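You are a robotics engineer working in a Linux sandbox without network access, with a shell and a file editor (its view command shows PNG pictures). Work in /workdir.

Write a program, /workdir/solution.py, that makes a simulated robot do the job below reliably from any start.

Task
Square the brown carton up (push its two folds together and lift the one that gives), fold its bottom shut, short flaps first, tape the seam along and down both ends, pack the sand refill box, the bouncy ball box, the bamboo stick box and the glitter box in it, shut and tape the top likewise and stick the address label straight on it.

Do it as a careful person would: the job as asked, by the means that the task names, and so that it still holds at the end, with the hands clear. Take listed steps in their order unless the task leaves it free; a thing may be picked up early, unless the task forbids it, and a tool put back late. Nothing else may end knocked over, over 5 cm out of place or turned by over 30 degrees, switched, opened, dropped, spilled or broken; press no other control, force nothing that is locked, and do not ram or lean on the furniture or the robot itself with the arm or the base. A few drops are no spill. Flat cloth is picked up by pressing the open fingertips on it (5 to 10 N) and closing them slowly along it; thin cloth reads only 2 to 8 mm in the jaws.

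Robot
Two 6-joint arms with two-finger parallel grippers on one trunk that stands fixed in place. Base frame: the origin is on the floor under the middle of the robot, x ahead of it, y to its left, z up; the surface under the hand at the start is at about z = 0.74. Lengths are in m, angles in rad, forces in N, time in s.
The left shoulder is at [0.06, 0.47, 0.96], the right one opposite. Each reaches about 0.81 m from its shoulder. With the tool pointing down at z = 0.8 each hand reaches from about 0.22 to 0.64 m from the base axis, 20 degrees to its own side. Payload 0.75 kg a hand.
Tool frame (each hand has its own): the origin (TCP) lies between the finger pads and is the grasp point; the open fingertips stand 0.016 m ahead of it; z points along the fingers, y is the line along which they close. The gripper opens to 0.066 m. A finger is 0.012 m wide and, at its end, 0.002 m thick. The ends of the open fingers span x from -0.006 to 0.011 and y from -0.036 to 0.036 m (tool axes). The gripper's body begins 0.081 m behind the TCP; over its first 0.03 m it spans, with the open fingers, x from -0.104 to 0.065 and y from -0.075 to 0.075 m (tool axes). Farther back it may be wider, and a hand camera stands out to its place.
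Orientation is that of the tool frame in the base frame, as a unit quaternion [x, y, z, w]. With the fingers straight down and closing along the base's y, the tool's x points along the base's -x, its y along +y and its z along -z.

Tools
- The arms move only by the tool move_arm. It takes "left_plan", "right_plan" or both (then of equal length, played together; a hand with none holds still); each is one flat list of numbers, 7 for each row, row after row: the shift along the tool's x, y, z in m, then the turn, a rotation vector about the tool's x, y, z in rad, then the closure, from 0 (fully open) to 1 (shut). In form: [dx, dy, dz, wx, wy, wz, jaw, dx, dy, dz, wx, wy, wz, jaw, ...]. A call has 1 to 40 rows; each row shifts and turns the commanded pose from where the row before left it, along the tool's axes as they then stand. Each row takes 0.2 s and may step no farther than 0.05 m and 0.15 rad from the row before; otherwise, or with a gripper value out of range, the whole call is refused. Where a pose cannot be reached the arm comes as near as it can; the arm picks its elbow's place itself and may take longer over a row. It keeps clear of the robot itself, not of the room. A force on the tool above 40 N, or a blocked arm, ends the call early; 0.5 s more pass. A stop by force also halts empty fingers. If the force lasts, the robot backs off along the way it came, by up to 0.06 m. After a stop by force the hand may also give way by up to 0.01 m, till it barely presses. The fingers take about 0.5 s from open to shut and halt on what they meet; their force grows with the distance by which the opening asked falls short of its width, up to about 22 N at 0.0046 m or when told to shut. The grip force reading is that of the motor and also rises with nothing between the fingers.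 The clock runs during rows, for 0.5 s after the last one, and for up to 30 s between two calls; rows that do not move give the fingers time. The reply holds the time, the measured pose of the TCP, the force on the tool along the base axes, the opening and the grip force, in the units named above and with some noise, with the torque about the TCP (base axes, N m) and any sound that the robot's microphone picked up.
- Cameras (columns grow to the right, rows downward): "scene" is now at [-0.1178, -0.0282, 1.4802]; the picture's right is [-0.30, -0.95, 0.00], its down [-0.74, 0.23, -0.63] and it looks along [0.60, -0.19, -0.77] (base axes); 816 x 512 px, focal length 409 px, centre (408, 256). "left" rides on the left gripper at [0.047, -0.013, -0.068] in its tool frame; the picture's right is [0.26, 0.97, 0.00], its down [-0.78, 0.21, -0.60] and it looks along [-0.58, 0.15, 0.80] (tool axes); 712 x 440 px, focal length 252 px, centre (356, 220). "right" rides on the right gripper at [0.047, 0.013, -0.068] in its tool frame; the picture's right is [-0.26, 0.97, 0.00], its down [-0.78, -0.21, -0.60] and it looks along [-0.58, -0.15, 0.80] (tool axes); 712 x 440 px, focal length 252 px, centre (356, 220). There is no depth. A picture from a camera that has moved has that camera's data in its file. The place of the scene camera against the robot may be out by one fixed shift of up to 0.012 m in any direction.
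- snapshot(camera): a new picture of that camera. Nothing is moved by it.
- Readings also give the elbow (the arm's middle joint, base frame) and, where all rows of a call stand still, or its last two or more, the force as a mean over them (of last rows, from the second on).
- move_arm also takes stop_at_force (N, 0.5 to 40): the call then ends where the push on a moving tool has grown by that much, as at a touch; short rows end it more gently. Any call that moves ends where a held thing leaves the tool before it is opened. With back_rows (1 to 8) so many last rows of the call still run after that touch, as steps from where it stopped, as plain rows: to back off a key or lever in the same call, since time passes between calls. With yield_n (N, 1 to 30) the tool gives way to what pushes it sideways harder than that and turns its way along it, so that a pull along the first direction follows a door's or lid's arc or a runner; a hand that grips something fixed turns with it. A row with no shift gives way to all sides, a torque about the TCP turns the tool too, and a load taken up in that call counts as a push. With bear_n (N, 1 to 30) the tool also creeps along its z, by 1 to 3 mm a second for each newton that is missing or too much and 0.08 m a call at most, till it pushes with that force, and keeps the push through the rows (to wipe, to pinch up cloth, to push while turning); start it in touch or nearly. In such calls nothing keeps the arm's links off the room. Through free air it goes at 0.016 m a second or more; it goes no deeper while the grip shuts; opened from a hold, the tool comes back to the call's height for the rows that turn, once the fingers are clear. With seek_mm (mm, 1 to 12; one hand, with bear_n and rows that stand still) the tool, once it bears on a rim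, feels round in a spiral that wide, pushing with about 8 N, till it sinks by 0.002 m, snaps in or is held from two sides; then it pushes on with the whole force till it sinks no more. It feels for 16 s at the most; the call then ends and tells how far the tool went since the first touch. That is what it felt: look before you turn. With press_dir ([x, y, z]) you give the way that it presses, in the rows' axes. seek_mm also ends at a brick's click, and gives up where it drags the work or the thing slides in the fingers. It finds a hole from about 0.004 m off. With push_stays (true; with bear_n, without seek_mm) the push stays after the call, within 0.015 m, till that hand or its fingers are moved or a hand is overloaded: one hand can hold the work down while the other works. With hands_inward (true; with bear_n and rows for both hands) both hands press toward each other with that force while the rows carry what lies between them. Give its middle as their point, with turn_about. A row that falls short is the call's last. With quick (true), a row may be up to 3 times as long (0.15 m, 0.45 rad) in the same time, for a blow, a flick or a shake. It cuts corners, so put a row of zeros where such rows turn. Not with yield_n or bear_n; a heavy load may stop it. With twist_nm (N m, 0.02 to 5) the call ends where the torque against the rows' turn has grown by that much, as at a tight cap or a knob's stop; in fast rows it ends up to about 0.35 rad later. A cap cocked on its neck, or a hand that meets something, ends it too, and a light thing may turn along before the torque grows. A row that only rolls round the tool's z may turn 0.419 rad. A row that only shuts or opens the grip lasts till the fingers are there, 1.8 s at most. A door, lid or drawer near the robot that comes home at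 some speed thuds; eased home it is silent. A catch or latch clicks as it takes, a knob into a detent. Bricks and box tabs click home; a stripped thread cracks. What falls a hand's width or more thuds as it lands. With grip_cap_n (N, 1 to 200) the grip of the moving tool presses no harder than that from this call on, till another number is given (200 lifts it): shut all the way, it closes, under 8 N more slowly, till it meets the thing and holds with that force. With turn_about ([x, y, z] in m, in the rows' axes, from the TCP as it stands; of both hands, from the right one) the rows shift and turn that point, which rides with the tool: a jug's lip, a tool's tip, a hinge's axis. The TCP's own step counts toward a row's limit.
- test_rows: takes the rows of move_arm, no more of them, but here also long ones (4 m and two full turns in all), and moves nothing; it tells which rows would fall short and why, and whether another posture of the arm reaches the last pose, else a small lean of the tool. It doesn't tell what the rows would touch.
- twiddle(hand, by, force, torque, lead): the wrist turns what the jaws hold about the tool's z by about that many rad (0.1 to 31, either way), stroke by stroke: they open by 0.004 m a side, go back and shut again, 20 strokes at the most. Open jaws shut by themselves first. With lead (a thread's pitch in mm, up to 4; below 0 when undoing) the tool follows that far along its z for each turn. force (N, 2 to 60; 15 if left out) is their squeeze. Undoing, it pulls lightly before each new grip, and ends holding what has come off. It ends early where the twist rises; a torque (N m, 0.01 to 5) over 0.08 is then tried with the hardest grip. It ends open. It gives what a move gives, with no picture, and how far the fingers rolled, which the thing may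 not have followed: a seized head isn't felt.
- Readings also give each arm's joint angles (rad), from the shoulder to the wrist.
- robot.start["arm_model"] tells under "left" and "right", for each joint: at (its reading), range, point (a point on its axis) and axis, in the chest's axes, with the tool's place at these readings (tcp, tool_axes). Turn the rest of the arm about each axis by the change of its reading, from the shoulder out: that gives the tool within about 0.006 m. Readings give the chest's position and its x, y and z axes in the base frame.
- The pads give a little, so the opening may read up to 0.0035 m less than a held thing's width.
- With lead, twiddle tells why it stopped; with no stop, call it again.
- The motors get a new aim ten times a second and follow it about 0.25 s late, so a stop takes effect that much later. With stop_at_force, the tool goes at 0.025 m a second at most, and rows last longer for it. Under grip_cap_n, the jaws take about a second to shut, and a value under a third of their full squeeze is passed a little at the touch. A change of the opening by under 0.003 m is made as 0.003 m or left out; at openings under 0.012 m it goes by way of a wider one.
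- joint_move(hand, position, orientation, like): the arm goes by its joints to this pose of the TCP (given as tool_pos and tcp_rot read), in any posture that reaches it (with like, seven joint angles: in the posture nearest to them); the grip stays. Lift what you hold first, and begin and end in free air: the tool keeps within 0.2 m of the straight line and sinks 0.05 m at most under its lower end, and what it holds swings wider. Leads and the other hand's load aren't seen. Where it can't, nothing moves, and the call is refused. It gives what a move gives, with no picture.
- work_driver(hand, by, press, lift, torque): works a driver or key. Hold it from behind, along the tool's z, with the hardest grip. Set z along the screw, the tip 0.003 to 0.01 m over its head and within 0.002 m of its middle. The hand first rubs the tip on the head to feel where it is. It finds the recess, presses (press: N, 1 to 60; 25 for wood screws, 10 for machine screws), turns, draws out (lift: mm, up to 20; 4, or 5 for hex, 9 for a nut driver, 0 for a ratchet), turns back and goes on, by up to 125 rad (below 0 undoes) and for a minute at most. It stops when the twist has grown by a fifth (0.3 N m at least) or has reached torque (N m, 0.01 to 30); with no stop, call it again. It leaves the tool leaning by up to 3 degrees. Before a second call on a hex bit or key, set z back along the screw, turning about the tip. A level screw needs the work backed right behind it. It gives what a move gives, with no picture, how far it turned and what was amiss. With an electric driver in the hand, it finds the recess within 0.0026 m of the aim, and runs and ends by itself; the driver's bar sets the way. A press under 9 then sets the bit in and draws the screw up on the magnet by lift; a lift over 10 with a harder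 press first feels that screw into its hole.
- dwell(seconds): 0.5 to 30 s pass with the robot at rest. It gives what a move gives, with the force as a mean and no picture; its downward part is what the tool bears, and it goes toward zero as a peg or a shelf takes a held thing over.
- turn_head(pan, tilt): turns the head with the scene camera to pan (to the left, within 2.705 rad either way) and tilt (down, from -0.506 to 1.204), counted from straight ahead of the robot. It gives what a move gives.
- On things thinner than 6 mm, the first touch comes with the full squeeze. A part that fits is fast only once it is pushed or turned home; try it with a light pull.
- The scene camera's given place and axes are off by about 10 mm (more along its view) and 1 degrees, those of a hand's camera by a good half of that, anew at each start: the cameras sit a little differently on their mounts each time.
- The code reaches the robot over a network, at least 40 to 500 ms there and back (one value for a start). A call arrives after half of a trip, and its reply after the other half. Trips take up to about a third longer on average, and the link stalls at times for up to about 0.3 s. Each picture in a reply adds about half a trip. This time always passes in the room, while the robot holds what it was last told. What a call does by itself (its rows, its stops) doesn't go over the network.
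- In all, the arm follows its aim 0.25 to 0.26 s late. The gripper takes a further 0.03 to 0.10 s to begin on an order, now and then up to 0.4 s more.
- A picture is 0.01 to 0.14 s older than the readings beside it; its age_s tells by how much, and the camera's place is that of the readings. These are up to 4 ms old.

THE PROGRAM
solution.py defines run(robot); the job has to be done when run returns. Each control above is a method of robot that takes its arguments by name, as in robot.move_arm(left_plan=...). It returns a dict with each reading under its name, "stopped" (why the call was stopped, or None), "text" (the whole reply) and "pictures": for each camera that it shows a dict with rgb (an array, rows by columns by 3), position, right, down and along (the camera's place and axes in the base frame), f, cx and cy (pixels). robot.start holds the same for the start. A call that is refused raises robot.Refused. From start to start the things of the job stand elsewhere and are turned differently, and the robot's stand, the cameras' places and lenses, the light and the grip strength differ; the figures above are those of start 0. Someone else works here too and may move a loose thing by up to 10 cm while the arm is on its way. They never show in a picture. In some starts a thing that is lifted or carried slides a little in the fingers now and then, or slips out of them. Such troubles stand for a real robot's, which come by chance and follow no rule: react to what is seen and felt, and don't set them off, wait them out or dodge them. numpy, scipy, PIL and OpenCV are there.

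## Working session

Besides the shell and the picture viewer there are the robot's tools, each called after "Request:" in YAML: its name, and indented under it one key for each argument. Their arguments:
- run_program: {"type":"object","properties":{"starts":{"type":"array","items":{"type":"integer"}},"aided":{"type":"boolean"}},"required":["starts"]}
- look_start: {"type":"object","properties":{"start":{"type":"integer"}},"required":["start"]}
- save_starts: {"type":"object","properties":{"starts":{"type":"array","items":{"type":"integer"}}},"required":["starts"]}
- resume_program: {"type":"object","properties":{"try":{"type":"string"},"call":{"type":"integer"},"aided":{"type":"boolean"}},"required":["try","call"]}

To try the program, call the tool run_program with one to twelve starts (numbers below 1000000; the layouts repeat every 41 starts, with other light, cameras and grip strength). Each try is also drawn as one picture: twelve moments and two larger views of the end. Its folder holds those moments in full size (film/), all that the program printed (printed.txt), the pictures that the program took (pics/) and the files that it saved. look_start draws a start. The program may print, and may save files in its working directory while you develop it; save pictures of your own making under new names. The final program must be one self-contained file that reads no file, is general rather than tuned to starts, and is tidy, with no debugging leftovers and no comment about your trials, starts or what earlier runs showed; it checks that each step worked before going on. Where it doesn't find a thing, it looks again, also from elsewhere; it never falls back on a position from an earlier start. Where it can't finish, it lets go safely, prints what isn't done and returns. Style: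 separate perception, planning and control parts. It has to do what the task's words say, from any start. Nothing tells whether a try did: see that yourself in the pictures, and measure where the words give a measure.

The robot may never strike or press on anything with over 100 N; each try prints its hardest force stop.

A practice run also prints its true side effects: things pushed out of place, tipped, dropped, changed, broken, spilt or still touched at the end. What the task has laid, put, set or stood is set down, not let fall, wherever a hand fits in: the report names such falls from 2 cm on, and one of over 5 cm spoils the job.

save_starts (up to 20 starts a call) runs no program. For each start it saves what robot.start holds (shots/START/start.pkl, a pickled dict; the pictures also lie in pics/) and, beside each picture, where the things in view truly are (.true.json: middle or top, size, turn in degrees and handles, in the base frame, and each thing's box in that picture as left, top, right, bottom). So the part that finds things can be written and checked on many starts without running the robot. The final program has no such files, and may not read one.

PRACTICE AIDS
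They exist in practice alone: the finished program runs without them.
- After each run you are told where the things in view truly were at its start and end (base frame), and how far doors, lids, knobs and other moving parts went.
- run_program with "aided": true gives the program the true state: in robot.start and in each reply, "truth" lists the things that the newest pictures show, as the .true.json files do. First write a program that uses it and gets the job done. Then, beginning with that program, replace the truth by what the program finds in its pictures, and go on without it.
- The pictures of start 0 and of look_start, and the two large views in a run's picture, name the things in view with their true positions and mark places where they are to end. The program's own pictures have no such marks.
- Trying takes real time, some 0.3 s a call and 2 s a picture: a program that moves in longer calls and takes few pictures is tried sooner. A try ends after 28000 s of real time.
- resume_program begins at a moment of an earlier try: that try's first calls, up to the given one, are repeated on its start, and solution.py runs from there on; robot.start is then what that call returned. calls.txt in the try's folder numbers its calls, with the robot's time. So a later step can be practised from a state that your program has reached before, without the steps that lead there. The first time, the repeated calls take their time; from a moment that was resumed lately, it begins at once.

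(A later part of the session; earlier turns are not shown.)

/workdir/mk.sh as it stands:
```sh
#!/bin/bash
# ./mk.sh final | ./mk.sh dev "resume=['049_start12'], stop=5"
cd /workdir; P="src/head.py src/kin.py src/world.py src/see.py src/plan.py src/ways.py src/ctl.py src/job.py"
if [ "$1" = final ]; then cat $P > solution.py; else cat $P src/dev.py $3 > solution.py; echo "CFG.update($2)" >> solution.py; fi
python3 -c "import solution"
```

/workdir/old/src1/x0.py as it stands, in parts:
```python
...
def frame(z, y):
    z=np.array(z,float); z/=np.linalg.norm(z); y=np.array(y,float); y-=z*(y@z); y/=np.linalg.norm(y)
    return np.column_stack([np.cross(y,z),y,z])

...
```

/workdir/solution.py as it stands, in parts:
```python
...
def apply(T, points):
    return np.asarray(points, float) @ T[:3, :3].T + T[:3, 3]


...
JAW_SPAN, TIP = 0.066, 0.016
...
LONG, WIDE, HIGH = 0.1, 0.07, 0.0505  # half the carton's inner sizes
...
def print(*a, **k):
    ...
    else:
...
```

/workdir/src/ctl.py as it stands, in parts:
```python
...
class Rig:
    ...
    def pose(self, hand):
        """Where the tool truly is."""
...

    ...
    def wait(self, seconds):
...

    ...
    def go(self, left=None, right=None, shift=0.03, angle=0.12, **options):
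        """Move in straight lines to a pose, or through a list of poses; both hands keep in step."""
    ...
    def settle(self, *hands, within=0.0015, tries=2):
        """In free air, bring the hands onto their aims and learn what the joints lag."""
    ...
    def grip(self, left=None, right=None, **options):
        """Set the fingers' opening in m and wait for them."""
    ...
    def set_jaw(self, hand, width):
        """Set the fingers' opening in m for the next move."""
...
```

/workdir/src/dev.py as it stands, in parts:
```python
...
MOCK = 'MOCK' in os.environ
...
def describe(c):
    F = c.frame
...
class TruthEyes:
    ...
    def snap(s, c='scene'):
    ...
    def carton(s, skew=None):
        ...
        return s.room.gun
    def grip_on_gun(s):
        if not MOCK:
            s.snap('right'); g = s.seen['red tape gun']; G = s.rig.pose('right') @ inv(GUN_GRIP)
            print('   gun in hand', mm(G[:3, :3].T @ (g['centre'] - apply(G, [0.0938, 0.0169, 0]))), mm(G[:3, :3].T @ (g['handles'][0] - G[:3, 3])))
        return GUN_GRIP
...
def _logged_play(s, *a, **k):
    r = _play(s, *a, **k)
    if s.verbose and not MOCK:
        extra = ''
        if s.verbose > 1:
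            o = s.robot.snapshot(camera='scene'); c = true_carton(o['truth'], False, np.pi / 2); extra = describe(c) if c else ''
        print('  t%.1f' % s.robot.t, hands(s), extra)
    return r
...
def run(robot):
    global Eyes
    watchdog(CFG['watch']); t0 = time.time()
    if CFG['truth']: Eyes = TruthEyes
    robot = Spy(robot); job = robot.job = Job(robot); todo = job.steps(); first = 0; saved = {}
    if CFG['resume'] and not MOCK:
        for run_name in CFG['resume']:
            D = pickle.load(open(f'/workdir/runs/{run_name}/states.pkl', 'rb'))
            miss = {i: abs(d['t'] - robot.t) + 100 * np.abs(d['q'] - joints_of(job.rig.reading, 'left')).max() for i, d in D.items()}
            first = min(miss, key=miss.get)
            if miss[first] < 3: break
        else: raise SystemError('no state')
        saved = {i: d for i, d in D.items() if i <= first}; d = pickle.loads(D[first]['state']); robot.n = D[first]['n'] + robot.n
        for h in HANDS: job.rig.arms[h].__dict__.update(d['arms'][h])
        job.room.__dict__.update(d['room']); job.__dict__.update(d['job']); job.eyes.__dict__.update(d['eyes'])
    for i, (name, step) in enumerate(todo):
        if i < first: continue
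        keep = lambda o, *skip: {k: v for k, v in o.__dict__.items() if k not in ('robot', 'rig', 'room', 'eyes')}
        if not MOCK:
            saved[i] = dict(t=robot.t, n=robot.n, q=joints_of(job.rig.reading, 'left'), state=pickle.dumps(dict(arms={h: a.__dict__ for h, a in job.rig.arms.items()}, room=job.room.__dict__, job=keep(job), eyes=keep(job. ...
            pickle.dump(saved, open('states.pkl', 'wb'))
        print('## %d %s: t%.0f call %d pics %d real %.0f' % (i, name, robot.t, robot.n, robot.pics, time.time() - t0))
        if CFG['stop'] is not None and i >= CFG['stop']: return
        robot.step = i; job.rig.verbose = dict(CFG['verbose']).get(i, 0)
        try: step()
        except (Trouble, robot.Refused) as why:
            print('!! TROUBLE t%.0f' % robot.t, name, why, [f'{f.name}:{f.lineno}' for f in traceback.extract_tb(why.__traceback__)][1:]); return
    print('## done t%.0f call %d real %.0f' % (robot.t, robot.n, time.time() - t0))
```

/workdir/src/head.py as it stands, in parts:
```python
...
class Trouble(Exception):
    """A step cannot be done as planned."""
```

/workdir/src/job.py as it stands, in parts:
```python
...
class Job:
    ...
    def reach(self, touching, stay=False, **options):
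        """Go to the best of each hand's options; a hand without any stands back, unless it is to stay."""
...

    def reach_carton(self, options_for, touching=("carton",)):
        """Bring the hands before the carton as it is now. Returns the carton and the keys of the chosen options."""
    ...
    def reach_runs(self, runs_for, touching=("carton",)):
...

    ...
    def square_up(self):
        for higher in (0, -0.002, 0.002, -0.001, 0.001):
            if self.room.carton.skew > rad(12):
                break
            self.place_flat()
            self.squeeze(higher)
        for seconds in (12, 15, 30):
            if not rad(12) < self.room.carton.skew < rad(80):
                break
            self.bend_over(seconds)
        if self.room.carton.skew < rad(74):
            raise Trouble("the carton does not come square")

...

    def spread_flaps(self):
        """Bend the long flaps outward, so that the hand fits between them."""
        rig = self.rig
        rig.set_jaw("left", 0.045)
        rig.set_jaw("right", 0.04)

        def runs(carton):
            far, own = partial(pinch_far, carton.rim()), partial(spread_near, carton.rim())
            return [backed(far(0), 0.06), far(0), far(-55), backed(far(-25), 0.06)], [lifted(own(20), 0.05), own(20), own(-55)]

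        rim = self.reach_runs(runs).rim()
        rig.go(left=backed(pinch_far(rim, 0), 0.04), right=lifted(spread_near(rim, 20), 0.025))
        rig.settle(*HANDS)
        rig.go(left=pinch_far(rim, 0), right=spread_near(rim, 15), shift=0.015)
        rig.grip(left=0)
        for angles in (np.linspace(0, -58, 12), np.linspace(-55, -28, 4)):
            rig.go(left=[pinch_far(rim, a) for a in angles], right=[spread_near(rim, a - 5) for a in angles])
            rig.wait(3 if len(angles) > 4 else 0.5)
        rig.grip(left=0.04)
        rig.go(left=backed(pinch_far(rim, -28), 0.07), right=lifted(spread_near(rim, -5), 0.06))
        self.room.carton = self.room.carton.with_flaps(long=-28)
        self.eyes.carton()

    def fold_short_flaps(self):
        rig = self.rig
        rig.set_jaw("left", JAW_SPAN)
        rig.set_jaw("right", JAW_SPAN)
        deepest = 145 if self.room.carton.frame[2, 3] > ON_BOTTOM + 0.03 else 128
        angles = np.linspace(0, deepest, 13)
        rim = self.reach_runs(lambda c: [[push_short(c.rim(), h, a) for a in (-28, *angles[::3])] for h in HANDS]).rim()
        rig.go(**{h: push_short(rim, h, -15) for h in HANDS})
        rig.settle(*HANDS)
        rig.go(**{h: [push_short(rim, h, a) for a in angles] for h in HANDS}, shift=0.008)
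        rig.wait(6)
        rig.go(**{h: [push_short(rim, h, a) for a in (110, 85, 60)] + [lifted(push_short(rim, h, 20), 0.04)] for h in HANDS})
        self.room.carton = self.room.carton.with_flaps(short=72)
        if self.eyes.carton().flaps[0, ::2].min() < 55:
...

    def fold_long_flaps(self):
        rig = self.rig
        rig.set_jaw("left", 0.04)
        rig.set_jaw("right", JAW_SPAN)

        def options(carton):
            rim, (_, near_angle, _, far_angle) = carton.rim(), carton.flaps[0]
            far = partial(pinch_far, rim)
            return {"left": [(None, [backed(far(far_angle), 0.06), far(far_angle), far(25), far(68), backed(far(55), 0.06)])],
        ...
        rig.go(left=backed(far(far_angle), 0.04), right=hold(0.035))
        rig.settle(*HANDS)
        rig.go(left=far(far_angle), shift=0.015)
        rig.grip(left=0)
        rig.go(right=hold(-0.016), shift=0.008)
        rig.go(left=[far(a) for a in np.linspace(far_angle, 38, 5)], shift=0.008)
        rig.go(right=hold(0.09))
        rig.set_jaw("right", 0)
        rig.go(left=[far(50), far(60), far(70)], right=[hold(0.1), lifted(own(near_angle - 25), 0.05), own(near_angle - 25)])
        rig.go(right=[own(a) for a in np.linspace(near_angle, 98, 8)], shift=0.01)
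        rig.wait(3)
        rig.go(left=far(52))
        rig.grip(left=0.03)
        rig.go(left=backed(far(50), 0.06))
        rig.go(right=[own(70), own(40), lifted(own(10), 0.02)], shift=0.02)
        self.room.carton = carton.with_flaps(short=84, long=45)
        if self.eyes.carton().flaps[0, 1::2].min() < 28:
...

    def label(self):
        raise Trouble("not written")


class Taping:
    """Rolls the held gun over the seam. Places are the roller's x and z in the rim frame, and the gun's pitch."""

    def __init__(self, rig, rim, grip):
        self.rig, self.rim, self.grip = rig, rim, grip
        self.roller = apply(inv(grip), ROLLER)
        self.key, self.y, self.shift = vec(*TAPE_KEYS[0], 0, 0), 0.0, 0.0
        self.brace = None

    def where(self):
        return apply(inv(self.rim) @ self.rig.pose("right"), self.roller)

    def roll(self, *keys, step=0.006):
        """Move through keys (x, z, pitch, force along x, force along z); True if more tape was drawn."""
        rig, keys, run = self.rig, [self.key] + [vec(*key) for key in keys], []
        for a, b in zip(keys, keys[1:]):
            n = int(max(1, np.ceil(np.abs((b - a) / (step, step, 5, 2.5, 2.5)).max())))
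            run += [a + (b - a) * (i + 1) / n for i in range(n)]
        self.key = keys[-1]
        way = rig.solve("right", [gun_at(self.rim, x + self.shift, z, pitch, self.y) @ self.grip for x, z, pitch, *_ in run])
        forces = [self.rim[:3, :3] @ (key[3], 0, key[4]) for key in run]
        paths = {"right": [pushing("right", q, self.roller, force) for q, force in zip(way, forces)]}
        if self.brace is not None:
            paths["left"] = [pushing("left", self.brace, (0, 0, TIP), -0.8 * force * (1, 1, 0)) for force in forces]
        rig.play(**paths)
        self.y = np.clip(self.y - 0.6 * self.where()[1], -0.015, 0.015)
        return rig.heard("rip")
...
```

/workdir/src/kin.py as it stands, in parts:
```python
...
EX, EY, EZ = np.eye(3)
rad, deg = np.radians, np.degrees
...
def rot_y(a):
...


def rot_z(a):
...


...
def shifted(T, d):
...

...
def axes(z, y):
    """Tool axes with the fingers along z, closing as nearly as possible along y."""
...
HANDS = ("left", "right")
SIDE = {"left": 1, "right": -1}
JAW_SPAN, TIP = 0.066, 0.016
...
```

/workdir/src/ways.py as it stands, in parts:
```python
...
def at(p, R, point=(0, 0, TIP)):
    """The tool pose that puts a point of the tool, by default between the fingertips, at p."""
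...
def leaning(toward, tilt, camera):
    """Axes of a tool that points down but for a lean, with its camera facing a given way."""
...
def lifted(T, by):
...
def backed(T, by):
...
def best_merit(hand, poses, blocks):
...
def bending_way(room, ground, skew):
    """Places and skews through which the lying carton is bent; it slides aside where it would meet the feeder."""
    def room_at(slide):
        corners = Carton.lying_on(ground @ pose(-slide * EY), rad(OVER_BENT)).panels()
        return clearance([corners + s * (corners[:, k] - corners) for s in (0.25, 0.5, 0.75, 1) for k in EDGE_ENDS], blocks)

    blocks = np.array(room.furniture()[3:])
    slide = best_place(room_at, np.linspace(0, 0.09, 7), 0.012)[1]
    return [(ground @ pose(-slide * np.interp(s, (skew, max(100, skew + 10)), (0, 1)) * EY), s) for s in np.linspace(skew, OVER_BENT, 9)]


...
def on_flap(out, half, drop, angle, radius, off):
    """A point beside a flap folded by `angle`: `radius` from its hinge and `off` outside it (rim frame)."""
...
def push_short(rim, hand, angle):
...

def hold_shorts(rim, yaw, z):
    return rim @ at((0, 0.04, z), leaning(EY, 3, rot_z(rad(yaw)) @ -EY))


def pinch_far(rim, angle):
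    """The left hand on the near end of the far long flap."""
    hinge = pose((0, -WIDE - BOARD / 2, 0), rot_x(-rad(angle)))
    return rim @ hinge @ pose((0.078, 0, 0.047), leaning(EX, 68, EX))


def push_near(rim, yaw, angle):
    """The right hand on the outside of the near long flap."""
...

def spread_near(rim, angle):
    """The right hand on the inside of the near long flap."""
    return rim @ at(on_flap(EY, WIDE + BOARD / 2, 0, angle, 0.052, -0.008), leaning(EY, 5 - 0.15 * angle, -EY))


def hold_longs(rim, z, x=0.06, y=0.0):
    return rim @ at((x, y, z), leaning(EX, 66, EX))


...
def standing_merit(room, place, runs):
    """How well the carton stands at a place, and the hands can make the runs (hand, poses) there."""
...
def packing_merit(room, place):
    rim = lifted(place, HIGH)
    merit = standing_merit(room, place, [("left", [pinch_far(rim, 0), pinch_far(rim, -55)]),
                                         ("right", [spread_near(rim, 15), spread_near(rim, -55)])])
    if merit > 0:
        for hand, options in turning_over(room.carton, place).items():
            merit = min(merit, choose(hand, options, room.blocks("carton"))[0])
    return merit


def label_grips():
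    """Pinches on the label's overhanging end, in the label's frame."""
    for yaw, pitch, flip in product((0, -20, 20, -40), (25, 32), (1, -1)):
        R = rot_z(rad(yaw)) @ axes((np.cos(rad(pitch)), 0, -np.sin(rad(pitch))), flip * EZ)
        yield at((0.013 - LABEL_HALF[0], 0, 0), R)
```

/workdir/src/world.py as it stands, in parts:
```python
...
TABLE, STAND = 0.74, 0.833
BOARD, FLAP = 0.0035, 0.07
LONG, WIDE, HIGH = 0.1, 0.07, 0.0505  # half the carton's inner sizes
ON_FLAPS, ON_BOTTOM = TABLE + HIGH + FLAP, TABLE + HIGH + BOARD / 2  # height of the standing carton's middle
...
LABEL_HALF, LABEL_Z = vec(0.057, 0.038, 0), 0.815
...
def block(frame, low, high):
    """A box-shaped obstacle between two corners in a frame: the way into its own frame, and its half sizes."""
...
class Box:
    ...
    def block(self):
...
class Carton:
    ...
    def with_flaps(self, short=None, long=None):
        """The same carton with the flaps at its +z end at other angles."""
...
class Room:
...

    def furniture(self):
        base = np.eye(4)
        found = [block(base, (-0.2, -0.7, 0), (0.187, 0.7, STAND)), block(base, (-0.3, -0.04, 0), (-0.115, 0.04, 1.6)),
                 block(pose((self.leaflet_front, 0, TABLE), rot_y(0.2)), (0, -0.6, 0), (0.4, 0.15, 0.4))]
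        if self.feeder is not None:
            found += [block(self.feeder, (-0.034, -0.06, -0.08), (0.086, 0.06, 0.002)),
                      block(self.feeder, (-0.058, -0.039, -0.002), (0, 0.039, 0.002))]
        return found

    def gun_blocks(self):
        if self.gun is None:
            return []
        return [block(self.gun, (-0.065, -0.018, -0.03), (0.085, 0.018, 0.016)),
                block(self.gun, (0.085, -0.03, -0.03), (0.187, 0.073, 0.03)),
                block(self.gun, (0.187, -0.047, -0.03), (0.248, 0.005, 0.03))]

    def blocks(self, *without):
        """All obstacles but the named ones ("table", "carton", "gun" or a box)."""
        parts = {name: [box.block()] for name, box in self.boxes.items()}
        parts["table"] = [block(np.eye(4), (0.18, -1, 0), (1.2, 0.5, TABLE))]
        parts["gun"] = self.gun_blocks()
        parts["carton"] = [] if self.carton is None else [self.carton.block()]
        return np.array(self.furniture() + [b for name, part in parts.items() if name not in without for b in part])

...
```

View /tmp/m.png

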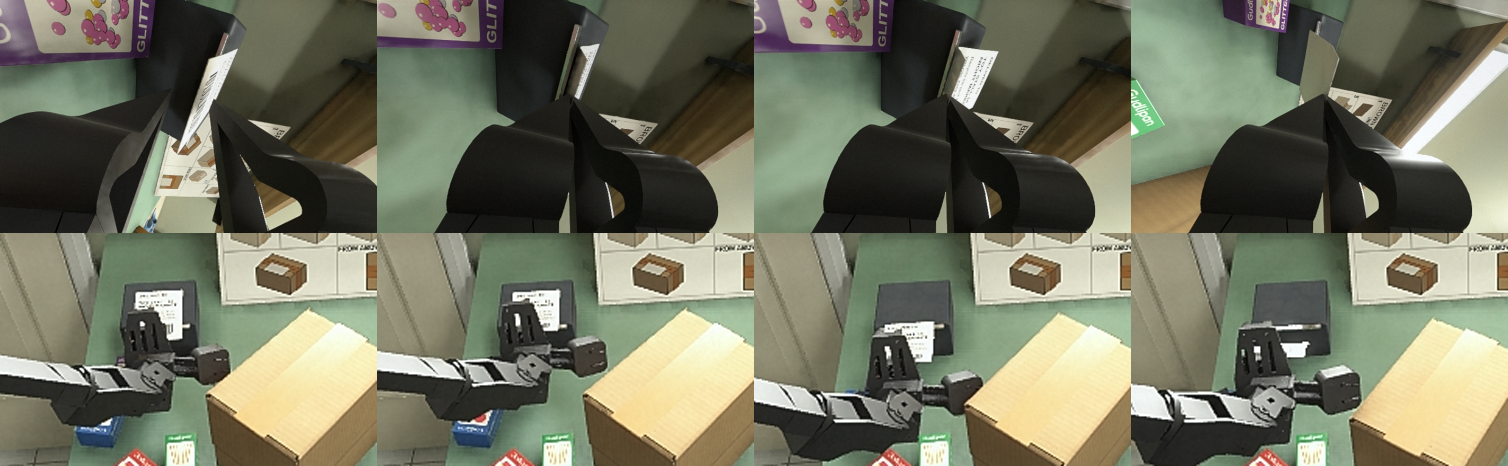

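```bash
cd /workdir; python3 - <<'EOF'
p='src/world.py'; s=open(p).read()
a=s.index('    def furniture(self):'); b=s.index('    def gun_blocks(self):')
s=s[:a]+'''    def furniture(self):
        base = np.eye(4)
        return [block(base, (-0.2, -0.7, 0), (0.187, 0.7, STAND)), block(base, (-0.3, -0.04, 0), (-0.115, 0.04, 1.6)),
                block(pose((self.leaflet_front, 0, TABLE), rot_y(0.2)), (0, -0.6, 0), (0.4, 0.15, 0.4))]

    def feeder_blocks(self):
        if self.feeder is None:
            return []
        return [block(self.feeder, (-0.034, -0.06, -0.08), (0.086, 0.06, 0.002)),
                block(self.feeder, (-0.058, -0.039, -0.002), (0, 0.039, 0.002))]

'''+s[b:]
s=s.replace('''        parts["gun"] = self.gun_blocks()
''','''        parts["gun"], parts["feeder"] = self.gun_blocks(), self.feeder_blocks()
''').replace('("table", "carton", "gun" or a box)','("table", "carton", "gun", "feeder" or a box)')
open(p,'w').write(s)

p='src/ways.py'; s=open(p).read()
s=s.replace("np.array(room.furniture()[3:])","np.array(room.feeder_blocks())")
a=s.index('def spread_near('); b=s.index('def hold_longs(')
s=s[:a]+'''def spread(rim, hand, angle):
    """Shut fingers on the inside of a long flap."""
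    end = SIDE[hand] * EX
    p = on_flap(-SIDE[hand] * EY, WIDE + BOARD / 2, 0, angle, 0.052, -0.005) + 0.04 * end
    return rim @ at(p, leaning(end, 32, -end))


def spreading_runs(rim):
    return [[lifted(spread(rim, hand, 25), 0.055), spread(rim, hand, 25), spread(rim, hand, -60)] for hand in HANDS]


'''+s[b:]
s=s.replace('''    merit = standing_merit(room, place, [("left", [pinch_far(rim, 0), pinch_far(rim, -55)]),
                                         ("right", [spread_near(rim, 15), spread_near(rim, -55)])])''','''    merit = standing_merit(room, place, list(zip(HANDS, spreading_runs(rim))))''')
a=s.index('def label_grips(')
s=s[:a]+'''def pinching(yaw, pitch, flip):
    """Axes of a tool that points along x, but for its yaw and its pitch, with one finger over the other."""
    return rot_z(rad(yaw)) @ axes((np.cos(rad(pitch)), 0, -np.sin(rad(pitch))), flip * EZ)


def peeling_run(feeder, yaw, pitch, flip):
    """From before the label's overhanging end, onto it, and away with it."""
    keys = ((-0.035, 0.012), (-0.015, 0), (0.013, 0), (-0.02, 0.015), (-0.07, 0.05), (-0.09, 0.11))
    return [feeder @ at((x - LABEL_HALF[0], 0, z), pinching(yaw, pitch, flip)) for x, z in keys]


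def laying_run(rim, yaw, flip):
    """The hand that lays the label along the seam, its free end first."""
    keys = ((0.03, 0.12, 15), (0.03, 0.07, 15), (0.042, 0.04, 22), (0.05, 0.02, 30), (0.053, 0.009, 35))
    return [rim @ at((x, 0, z), pinching(180 + yaw, pitch, flip)) for x, z, pitch in keys]


def dab(rim, x, z):
    return rim @ at((x, 0, z), leaning(-EX, 25, EX))
'''
open(p,'w').write(s)

p='src/job.py'; s=open(p).read()
a=s.index('    def spread_flaps(self):'); b=s.index('    def fold_long_flaps(self):')
s=s[:a]+'''    def spread_flaps(self):
        """Bend the long flaps outward, so that the hand fits between them."""
        rig = self.rig
        for seconds in (4, 10, 20):
            rig.set_jaw("left", 0)
            rig.set_jaw("right", 0)
            rim = self.reach_runs(lambda c: spreading_runs(c.rim())).rim()
            rig.go(**{h: spread(rim, h, 25) for h in HANDS})
            rig.settle(*HANDS)
            rig.go(**{h: [spread(rim, h, a) for a in np.linspace(10, -62, 7)] for h in HANDS}, shift=0.008)
            rig.wait(seconds)
            rig.go(**{h: [spread(rim, h, -30), spread(rim, h, 0), lifted(spread(rim, h, 5), 0.055)] for h in HANDS})
            self.room.carton = self.room.carton.with_flaps(long=-22)
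            if self.eyes.carton().flaps[0, 1::2].max() < -13:
                return
        raise Trouble("the long flaps do not stay spread")

    def fold_short_flaps(self):
        rig = self.rig
        rig.set_jaw("left", JAW_SPAN)
        rig.set_jaw("right", JAW_SPAN)
        deepest, seconds = (145, 9) if self.room.carton.frame[2, 3] > ON_BOTTOM + 0.03 else (130, 24)
        angles = np.linspace(0, deepest, 13)
        for _ in range(3):
            rim = self.reach_runs(lambda c: [[push_short(c.rim(), h, a) for a in (-28, *angles[::3])] for h in HANDS]).rim()
            rig.go(**{h: push_short(rim, h, -15) for h in HANDS})
            rig.settle(*HANDS)
            rig.go(**{h: [push_short(rim, h, a) for a in angles] for h in HANDS}, shift=0.008)
            rig.wait(seconds)
            rig.go(**{h: [push_short(rim, h, a) for a in (110, 85, 60)] + [lifted(push_short(rim, h, 20), 0.04)] for h in HANDS})
            self.room.carton = self.room.carton.with_flaps(short=76)
            if self.eyes.carton().flaps[0, ::2].min() > 71:
                return
        raise Trouble("the short flaps do not stay down")

'''+s[b:]
a=s.index('    def label(self):'); b=s.index('class Taping:')
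s=s[:a]+'''    def label(self):
        rig, room = self.rig, self.room
        rig.set_jaw("left", 0.03)
        rig.set_jaw("right", 0.054)
        rim, blocks = room.carton.rim(), room.blocks("carton")
        kinds = [(yaw, pitch, flip) for yaw, pitch, flip in product((0, -20, 20, -40), (25, 32), (1, -1))
                 if best_merit("left", laying_run(rim, yaw, flip), blocks) > 0]
        yaw, pitch, flip = self.reach(("feeder",), left=[(kind, peeling_run(room.feeder, *kind)) for kind in kinds])["left"]
        run = peeling_run(self.eyes.label(), yaw, pitch, flip)
        rig.go(left=run[1])
        rig.settle("left")
        rig.go(left=run[2], shift=0.007)
        rig.grip(left=0)
        rig.go(left=run[3:], shift=0.012)
        rig.arms["left"].load = np.array([[0, 0, 0.06, 0.04], [0, -0.03 * flip, 0.09, 0.04]])
        rim = self.reach_runs(lambda c: (laying_run(c.rim(), yaw, flip), [dab(c.rim(), -0.09, 0.06), dab(c.rim(), -0.03, 0)])).rim()
        rig.arms["left"].load = None
        run = laying_run(rim, yaw, flip)
        rig.go(left=run[0])
        rig.settle(*HANDS)
        rig.go(left=run[1:], shift=0.006)
        rig.go(right=[dab(rim, -0.03, 0.02), dab(rim, -0.03, -0.004)], shift=0.012)
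        rig.grip(left=0.013)
        rig.go(left=[shifted(run[-1], rim[:3, :3] @ (0.025, 0, 0.002)), backed(run[-1], 0.1)], shift=0.01)
        rig.go(right=[dab(rim, x, z) for x in (-0.03, -0.005, 0.02, 0.04, 0.058, -0.042) for z in (0.012, -0.006, -0.006, 0.012)], shift=0.02)
        rig.go(right=dab(rim, -0.05, 0.07))
        self.eyes.carton()


'''+s[b:]
s=s.replace("for seconds in (12, 15, 30):","for seconds in (18, 15, 30):").replace("rad(12) < self.room.carton.skew < rad(80)","rad(12) < self.room.carton.skew < rad(81)")
open(p,'w').write(s)
p='src/dev.py'; s=open(p).read()
s=s.replace("    def grip_on_gun(s):","    def label(s):\n        if not MOCK: s.snap('left')\n        return s.room.feeder\n    def grip_on_gun(s):")
s=s.replace("extra = describe(c) if c else ''","extra = describe(c) if c else ''\n            if s.robot.step == 14: extra = [(t['centre'], t['yaw'], t['tilt'], t['size']) for t in o['truth'] if t['name'] == 'address label']")
s=s.replace("job.rig.verbose = dict","job.rig.verbose = dict")
open(p,'w').write(s)
EOF
./mk.sh dev "stop=None"; time timeout 600 python3 mock.py 12 21 24 0 3 5
```

```text
12 t 684 2:low merit {'left': 1.0, 'right': 0.3} | 3:jump left | 9:low merit {'right': 0.42} | 9:low merit {'right': 0.16}
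21 t 690 2:low merit {'left': 1.0, 'right': 0.28} | 3:jump left | 9:low merit {'right': 0.42} | 9:low merit {'right': 0.16}
24 t 686 2:low merit {'left': 1.0, 'right': 0.3} | 3:jump left | 9:low merit {'right': 0.42} | 9:low merit {'right': 0.16}
0 t 130 2:dragged right [445 -90 740] 10 | 2:low merit {'left': 1.0, 'right': 0.32} | 2:low merit {'left': -inf, 'right': 1.0} | 2:!! TROUBLE t130 square the carton up the left hand cannot work at [ 0.34 -0.18 0.75] ['square_up:1280', 'bend_over:1259', 'reach_runs:1101', 'reach_ca
3 t 700 2:dragged right [445 -90 740] -10 | 3:jump left | 9:low merit {'right': 0.42} | 9:low merit {'right': 0.14}
5 t 692 2:dragged right [445 -60 740] -10 | 3:jump left | 9:low merit {'right': 0.42} | 9:low merit {'right': 0.14}
real	0m25.591s
user	0m24.657s
sys	0m0.206s
```

```bash
cd /workdir; ./mk.sh dev "resume=['051_start12'],verbose={14:2},extra=True"
```

```text
(no output)
```

Request:
resume_program:
  try: "051_start12"
  call: 241
  aided: true

```text
start 12: the program ran to its end; ended at 641 s after 157 calls; force stops 0; side effects: none; picture: runs/052_start12/film.png
truly, at the start (base frame, m): brown carton middle [0.448, -0.09, 0.742], turned -90.0 degrees; sand refill box middle [0.334, 0.169, 0.758], turned -137.0 degrees; brown carton inside top [0.403, -0.09, 0.813], turned -90.0 degrees; bouncy ball box middle [0.451, 0.213, 0.757], turned 78.0 degrees; bamboo stick box middle [0.372, 0.082, 0.755], turned -92.0 degrees; glitter box middle [0.512, 0.047, 0.756], turned 73.0 degrees; address label middle [0.608, 0.13, 0.815], turned -90.0 degrees; brown carton back wall middle [0.448, -0.23, 0.751], turned to 178.0 degrees (shut 90.0, open 0.0); brown carton back bottom flap middle [0.362, -0.23, 0.751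], turned to 0.0 degrees (shut 90.0, open 0.0); brown carton back top flap middle [0.534, -0.23, 0.751], turned to 0.0 degrees (shut 90.0, open 0.0); brown carton front bottom flap middle [0.362, -0.09, 0.742], turned to 0.0 degrees (shut 90.0, open 0.0); brown carton left wall middle [0.448, -0.06, 0.748], turned to 2.0 degrees (shut 90.0, open 0.0); brown carton left bottom flap middle [0.366, -0.06, 0.748], turned to 0.0 degrees (shut 90.0, open 0.0); brown carton front top flap middle [0.534, -0.09, 0.742], turned to 0.0 degrees (shut 90.0, open 0.0); brown carton left top flap middle [0.53, -0.06, 0.748], turned to 0.0 degrees (shut 90.0, open 0.0); red tape gun middle [0.472, -0.453, 0.769], turned 5.0 degrees
truly, at the end (base frame, m): brown carton middle [0.465, -0.038, 0.792], turned -47.0 degrees; sand refill box middle [0.379, -0.052, 0.765], turned -137.0 degrees; bouncy ball box middle [0.444, -0.121, 0.764], turned -136.0 degrees; bamboo stick box middle [0.377, -0.051, 0.798], turned -137.0 degrees; glitter box middle [0.444, -0.119, 0.797], turned 44.0 degrees; address label middle [0.608, 0.13, 0.815], turned -90.0 degrees; brown carton left top flap middle [0.365, -0.036, 0.854], turned to 66.0 degrees (shut 90.0, open 0.0); brown carton right top flap middle [0.46, -0.137, 0.854], turned to 65.9 degrees (shut 90.0, open 0.0); brown carton left wall middle [0.343, -0.012, 0.792], turned to 90.5 degrees (shut 90.0, open 0.0); brown carton front top flap middle [0.475, -0.029, 0.876], turned to -21.4 degrees (shut 90.0, open 0.0); brown carton right wall middle [0.482, -0.161, 0.792], turned to 90.5 degrees (shut 90.0, open 0.0); brown carton back top flap middle [0.349, -0.145, 0.876], turned to -24.5 degrees (shut 90.0, open 0.0); brown carton left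 bottom flap middle [0.367, -0.039, 0.745], turned to 89.7 degrees (shut 90.0, open 0.0); brown carton back wall middle [0.359, -0.135, 0.792], turned to 89.5 degrees (shut 90.0, open 0.0); brown carton right bottom flap middle [0.458, -0.135, 0.745], turned to 89.7 degrees (shut 90.0, open 0.0); brown carton front bottom flap middle [0.439, -0.063, 0.742], turned to 90.0 degrees (shut 90.0, open 0.0)
truly, parts that move: brown carton back wall turns from 90 (shut) to 0 (open) degrees: 178 at the start, 45 to 178 on the way, 89.5 at the end; brown carton back bottom flap turns from 90 (shut) to 0 (open) degrees: 0 at the start, -1.6 to 90.3 on the way, 90 at the end; brown carton back top flap turns from 90 (shut) to 0 (open) degrees: 0 at the start, -45.7 to 1.5 on the way, -24.5 at the end; brown carton front bottom flap turns from 90 (shut) to 0 (open) degrees: 0 at the start, -18.1 to 90.3 on the way, 90 at the end; brown carton left wall turns from 90 (shut) to 0 (open) degrees: 2 at the start, 2 to 135 on the way, 90.5 at the end; brown carton left bottom flap turns from 90 (shut) to 0 (open) degrees: 0 at the start, 0 to 125.7 on the way, 89.7 at the end; brown carton front top flap turns from 90 (shut) to 0 (open) degrees: 0 at the start, -41 to 3.3 on the way, -21.4 at the end; brown carton left top flap turns from 90 (shut) to 0 (open) degrees: 0 at the start, -2.9 to 110.5 on the way, 66 at the end
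```

```bash
cd /workdir; d=$(ls -d runs/* | tail -n 1); echo $d; cut -c1-250 $d/log.txt | sed 's/ l\[.*\]o[0-9]* r\[.*\]o[0-9]*$//' | grep -v roll
```

```text
runs/052_start12
## 8 spread the top flaps: t355 call 241 pics 0 real 0
t362 carton at[396 -99 793] yaw105 up1.00 th91 fl[-0 0 -0 1]
t375 carton at[402 -79 824] yaw103 up0.96 th91 fl[-3 -12 -1 -11]
t376 carton at[403 -36 793] yaw113 up1.00 th91 fl[-1 -12 -1 -7][90 -11 -1 90]
t378 carton at[403 -36 793] yaw113 up1.00 th91 fl[-1 -12 -1 -7][90 -11 90 90]
t397 carton at[409 -29 793] yaw99 up1.00 th91 fl[-2 -24 -1 -21][90 -11 90 90]
## 9 pack the boxes: t397 call 271 pics 15 real 83
t408 sand refill box [-13 52 851] moved [2 0 0] 1
t432 carton at[408 -29 792] yaw99 up1.00 th91 fl[-2 -25 -1 -22]
t444 bouncy ball box [-13 -50 850] moved [2 2 0] 0
t464 carton at[407 -30 792] yaw98 up1.00 th91 fl[-2 -25 -1 -22]
t468 bamboo stick box [70 56 848] moved [0 4 0] 0
t487 carton at[407 -31 792] yaw98 up1.00 th91 fl[-2 -25 -1 -22]
t494 glitter box [70 -50 849] moved [0 2 0] 0
t511 carton at[407 -30 792] yaw98 up1.00 th91 fl[-2 -25 -1 -22]
## 10 set the carton for shutting: t511 call 345 pics 31 real 234
t519 carton at[407 -31 792] yaw98 up1.00 th91 fl[-2 -25 -1 -22]
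t528 carton at[412 -87 792] yaw133 up1.00 th91 fl[-1 -25 -1 -22]
## 11 fold the top's short flaps: t528 call 359 pics 37 real 259
t536 carton at[412 -87 792] yaw133 up1.00 th91 fl[-1 -25 -1 -22]
t570 carton at[412 -87 792] yaw133 up1.00 th91 fl[66 -25 66 -22]
t572 carton at[412 -86 792] yaw133 up1.00 th91 fl[66 -25 66 -22]
t605 carton at[412 -87 792] yaw133 up1.00 th90 fl[66 -25 66 -22]
t608 carton at[412 -86 792] yaw133 up1.00 th90 fl[66 -25 66 -22]
t641 carton at[412 -87 792] yaw133 up1.00 th90 fl[66 -24 66 -21]
!! TROUBLE t641 fold the top's short flaps the short flaps do not stay down ['fold_short_flaps:1376']
```

```bash
cd /workdir; ls runs/052_start12/film; ls runs/052_start12/pics | grep png | head -n 16 | tr '\n' ' '; grep -E '^t(362|375|376|397) ' runs/052_start12/log.txt | cut -c1-220; python3 - <<'EOF'
import cv2,numpy as np,glob
P=sorted(glob.glob('/workdir/runs/052_start12/pics/*.png'))
S=[p for p in P if 'scene' in p][:4]; L=[p for p in P if 'left' in p]; R=[p for p in P if 'right' in p]
top=[cv2.resize(cv2.imread(p)[130:370,250:610],(480,320),interpolation=cv2.INTER_CUBIC) for p in (S[0],S[1],S[2])]
bot=[cv2.resize(cv2.imread(p),(480,297)) for p in (L[0],L[1],R[1])]
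cv2.imwrite('/tmp/m.png',np.vstack([np.hstack(top),np.hstack(bot)]))
EOF
```

```text
00_81s.png
01_106s.png
02_140s.png
03_208s.png
04_262s.png
05_337s.png
06_375s.png
07_423s.png
08_488s.png
09_568s.png
10_606s.png
11_641s.png
278_scene.png 280_left.png 281_right.png 282_scene.png 289_left.png 290_right.png 291_scene.png 293_left.png 294_right.png 295_scene.png 297_left.png 298_right.png 299_scene.png 306_left.png 307_right.png 308_scene.png t362 carton at[396 -99 793] yaw105 up1.00 th91 fl[-0 0 -0 1] l[432 -48 941]e[2 0 -2]F[-9 11 -1]o0 r[364 -151 946]e[0 -2 3]F[3 1 4]o0
t375 carton at[402 -79 824] yaw103 up0.96 th91 fl[-3 -12 -1 -11] l[446 -45 945]e[-1 -1 -5]F[0 -2 -7]o0 r[344 -153 944]e[-3 0 -5]F[-2 -1 -7]o0
t376 carton at[403 -36 793] yaw113 up1.00 th91 fl[-1 -12 -1 -7][90 -11 -1 90] l[438 -31 970]e[-0 -2 -4]F[12 -16 0]o0 r[365 -130 969]e[-2 -2 -6]F[-9 -7 -3]o0
t397 carton at[409 -29 793] yaw99 up1.00 th91 fl[-2 -24 -1 -21][90 -11 90 90] l[448 25 945]e[2 -0 -5]F[2 -1 -7]o0 r[361 -97 949]e[-0 -1 0]F[-2 -1 -6]o0
```

View /tmp/m.png

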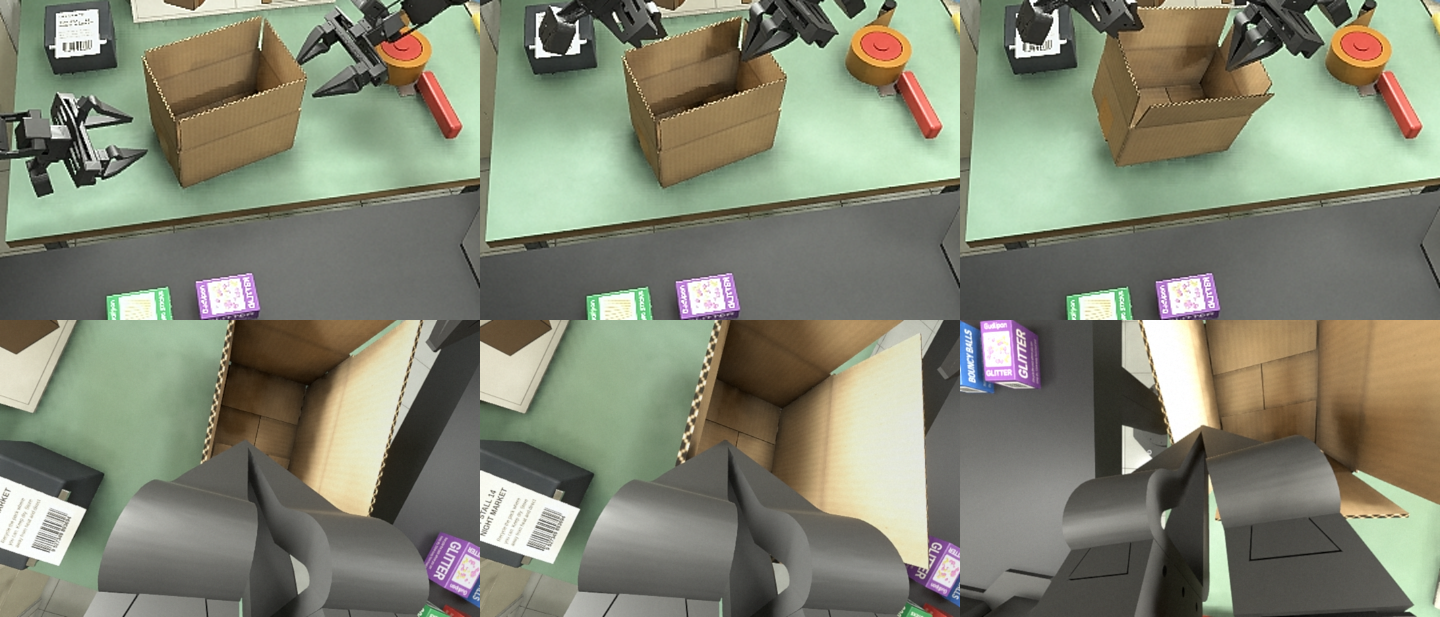

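```bash
cd /workdir; python3 - <<'EOF'
p='src/ways.py'; s=open(p).read()
a=s.index('def hold_shorts('); b=s.index('def pinch_far(')
s=s[:a]+'''def hold_shorts(rim, yaw, angle):
    """The right hand with one open fingertip on its short flap and the other over the far one."""
    p = on_flap(-EX, LONG, BOARD, angle, 0.06, 0.002) + 0.04 * EY
    return rim @ at(p, leaning(EY, 3, rot_z(rad(yaw)) @ -EY), (0, 0.035, TIP))


def press_short(rim, angle, y=-0.04):
    """The left hand, open round the far long flap, with its inner fingertip on its short flap."""
    return rim @ at(on_flap(EX, LONG, BOARD, angle, 0.038, 0.006) + (y - 0.033) * EY, leaning(EX, 52, EX))


'''+s[b:]
a=s.index('def spread(rim'); b=s.index('def hold_longs(')
s=s[:a]+'''def spread(rim, hand, angle):
    """Shut fingers on the inside of a long flap."""
    end, out = SIDE[hand] * EX, -SIDE[hand] * EY
    p = on_flap(out, WIDE + BOARD / 2, 0, angle, 0.052, -0.005) + 0.035 * end
    return rim @ at(p, leaning(end - 0.7 * out, 38, -end))


def spreading_runs(rim):
    return [[lifted(spread(rim, hand, 35), 0.06), spread(rim, hand, 35), spread(rim, hand, -60)] for hand in HANDS]


'''+s[b:]
open(p,'w').write(s)
p='src/job.py'; s=open(p).read()
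s=s.replace('''            rig.go(**{h: spread(rim, h, 25) for h in HANDS})
            rig.settle(*HANDS)
            rig.go(**{h: [spread(rim, h, a) for a in np.linspace(10, -62, 7)] for h in HANDS}, shift=0.008)
            rig.wait(seconds)
            rig.go(**{h: [spread(rim, h, -30), spread(rim, h, 0), lifted(spread(rim, h, 5), 0.055)] for h in HANDS})
''','''            rig.go(**{h: spread(rim, h, 30) for h in HANDS})
            rig.settle(*HANDS)
            rig.go(**{h: [spread(rim, h, a) for a in np.linspace(10, -60, 7)] for h in HANDS}, shift=0.008)
            rig.wait(seconds)
            rig.go(**{h: [lifted(spread(rim, h, a), -0.004) for a in (-30, 0, 35)] for h in HANDS}, shift=0.015)
            rig.go(**{h: lifted(spread(rim, h, 35), 0.06) for h in HANDS})
''').replace("for seconds in (4, 10, 20):","for seconds in (5, 10, 20):")
s=s.replace("deepest, seconds = (145, 9) if self.room.carton.frame[2, 3] > ON_BOTTOM + 0.03 else (130, 24)\n        angles = np.linspace(0, deepest, 13)","angles = np.linspace(0, 145 if self.room.carton.frame[2, 3] > ON_BOTTOM + 0.03 else 128, 13)")
s=s.replace('''            rig.wait(seconds)
            rig.go(**{h: [push_short''','''            rig.wait(5)
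            rig.go(**{h: [push_short''').replace("with_flaps(short=76)","with_flaps(short=70)").replace(".flaps[0, ::2].min() > 71",".flaps[0, ::2].min() > 55")
a=s.index('    def fold_long_flaps(self):'); b=s.index('        rig.set_jaw("right", 0)\n        rig.go(left=[far(50)')
s=s[:a]+'''    def fold_long_flaps(self):
        rig = self.rig
        rig.set_jaw("left", JAW_SPAN)
        rig.set_jaw("right", JAW_SPAN)

        def options(carton):
            rim, (_, near_angle, _, far_angle) = carton.rim(), carton.flaps[0]
            far, clear = partial(pinch_far, rim), press_short(rim, 35, -0.05)
            return {"left": [(None, [backed(clear, 0.07), clear, press_short(rim, 106), far(far_angle), far(25), far(68),
                                     backed(far(55), 0.06)])],
                    "right": [(yaw, [lifted(hold_shorts(rim, yaw, 50), 0.055), hold_shorts(rim, yaw, 104)]
                               + [push_near(rim, yaw, a) for a in (near_angle - 25, 98)]) for yaw in (-14, 14, 0, -25, 25)]}

        carton, keys = self.reach_carton(options)
        rim, (_, near_angle, _, far_angle) = carton.rim(), carton.flaps[0]
        far, own, hold = partial(pinch_far, rim), partial(push_near, rim, keys["right"]), partial(hold_shorts, rim, keys["right"])
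        rig.go(left=press_short(rim, 35, -0.05), right=hold(45))
        rig.settle(*HANDS)
        rig.go(left=[press_short(rim, 60, -0.044), press_short(rim, 85), press_short(rim, 106)], shift=0.008)
        rig.go(right=[hold(a) for a in (60, 75, 90, 104)], shift=0.008)
        rig.go(left=[press_short(rim, 70), far(far_angle)], shift=0.012)
        rig.grip(left=0)
        rig.go(left=[far(a) for a in np.linspace(far_angle, 38, 6)], shift=0.008)
        above = lifted(hold(104), 0.11)
        rig.go(right=above)
'''+s[b:].replace("right=[hold(0.1), lifted","right=[above, lifted",1)
open(p,'w').write(s)
EOF
cat > /tmp/c.py <<'EOF'
from solution import *
print(apply(hold_shorts(np.eye(4),0,90),[[0,0.035,TIP],[0,-0.035,TIP]]))
EOF
./mk.sh dev "stop=None"; MOCK=1 PYTHONPATH=. python3 /tmp/c.py; time timeout 600 python3 mock.py 12 21 24 3 5
```

```text
12 t 193 2:low merit {'left': 1.0, 'right': 0.3} | 3:jump left | 5:low merit {'left': -inf, 'right': 1.0} | 5:!! TROUBLE t193 fold the bottom's long flaps the left hand cannot work at [ 0.31 -0. 0.95] ['fold_long_flaps:1398', 'reach_carton:1099', 'reach:1093',
21 t 199 2:low merit {'left': 1.0, 'right': 0.28} | 3:jump left | 5:low merit {'left': -inf, 'right': 1.0} | 5:!! TROUBLE t199 fold the bottom's long flaps the left hand cannot work at [ 0.31 -0. 0.95] ['fold_long_flaps:1398', 'reach_carton:1099', 'reach:1093',
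24 t 196 2:low merit {'left': 1.0, 'right': 0.3} | 3:jump left | 5:low merit {'left': -inf, 'right': 1.0} | 5:!! TROUBLE t196 fold the bottom's long flaps the left hand cannot work at [ 0.31 -0. 0.95] ['fold_long_flaps:1398', 'reach_carton:1099', 'reach:1093',
3 t 214 2:dragged right [445 -90 740] -10 | 3:jump left | 5:low merit {'left': -inf, 'right': 1.0} | 5:!! TROUBLE t214 fold the bottom's long flaps the left hand cannot work at [ 0.31 -0. 0.95] ['fold_long_flaps:1398', 'reach_carton:1099', 'reach:1093',
5 t 206 2:dragged right [445 -60 740] -10 | 3:jump left | 5:low merit {'left': -inf, 'right': 1.0} | 5:!! TROUBLE t206 fold the bottom's long flaps the left hand cannot work at [ 0.31 -0. 0.95] ['fold_long_flaps:1398', 'reach_carton:1099', 'reach:1093',Traceback (most recent call last):
  File "/tmp/c.py", line 1, in <module>
    from solution import *
  File "/workdir/solution.py", line 9, in <module>
    import cv2
ModuleNotFoundError: No module named 'cv2'

real	0m5.960s
user	0m5.989s
sys	0m0.148s
```

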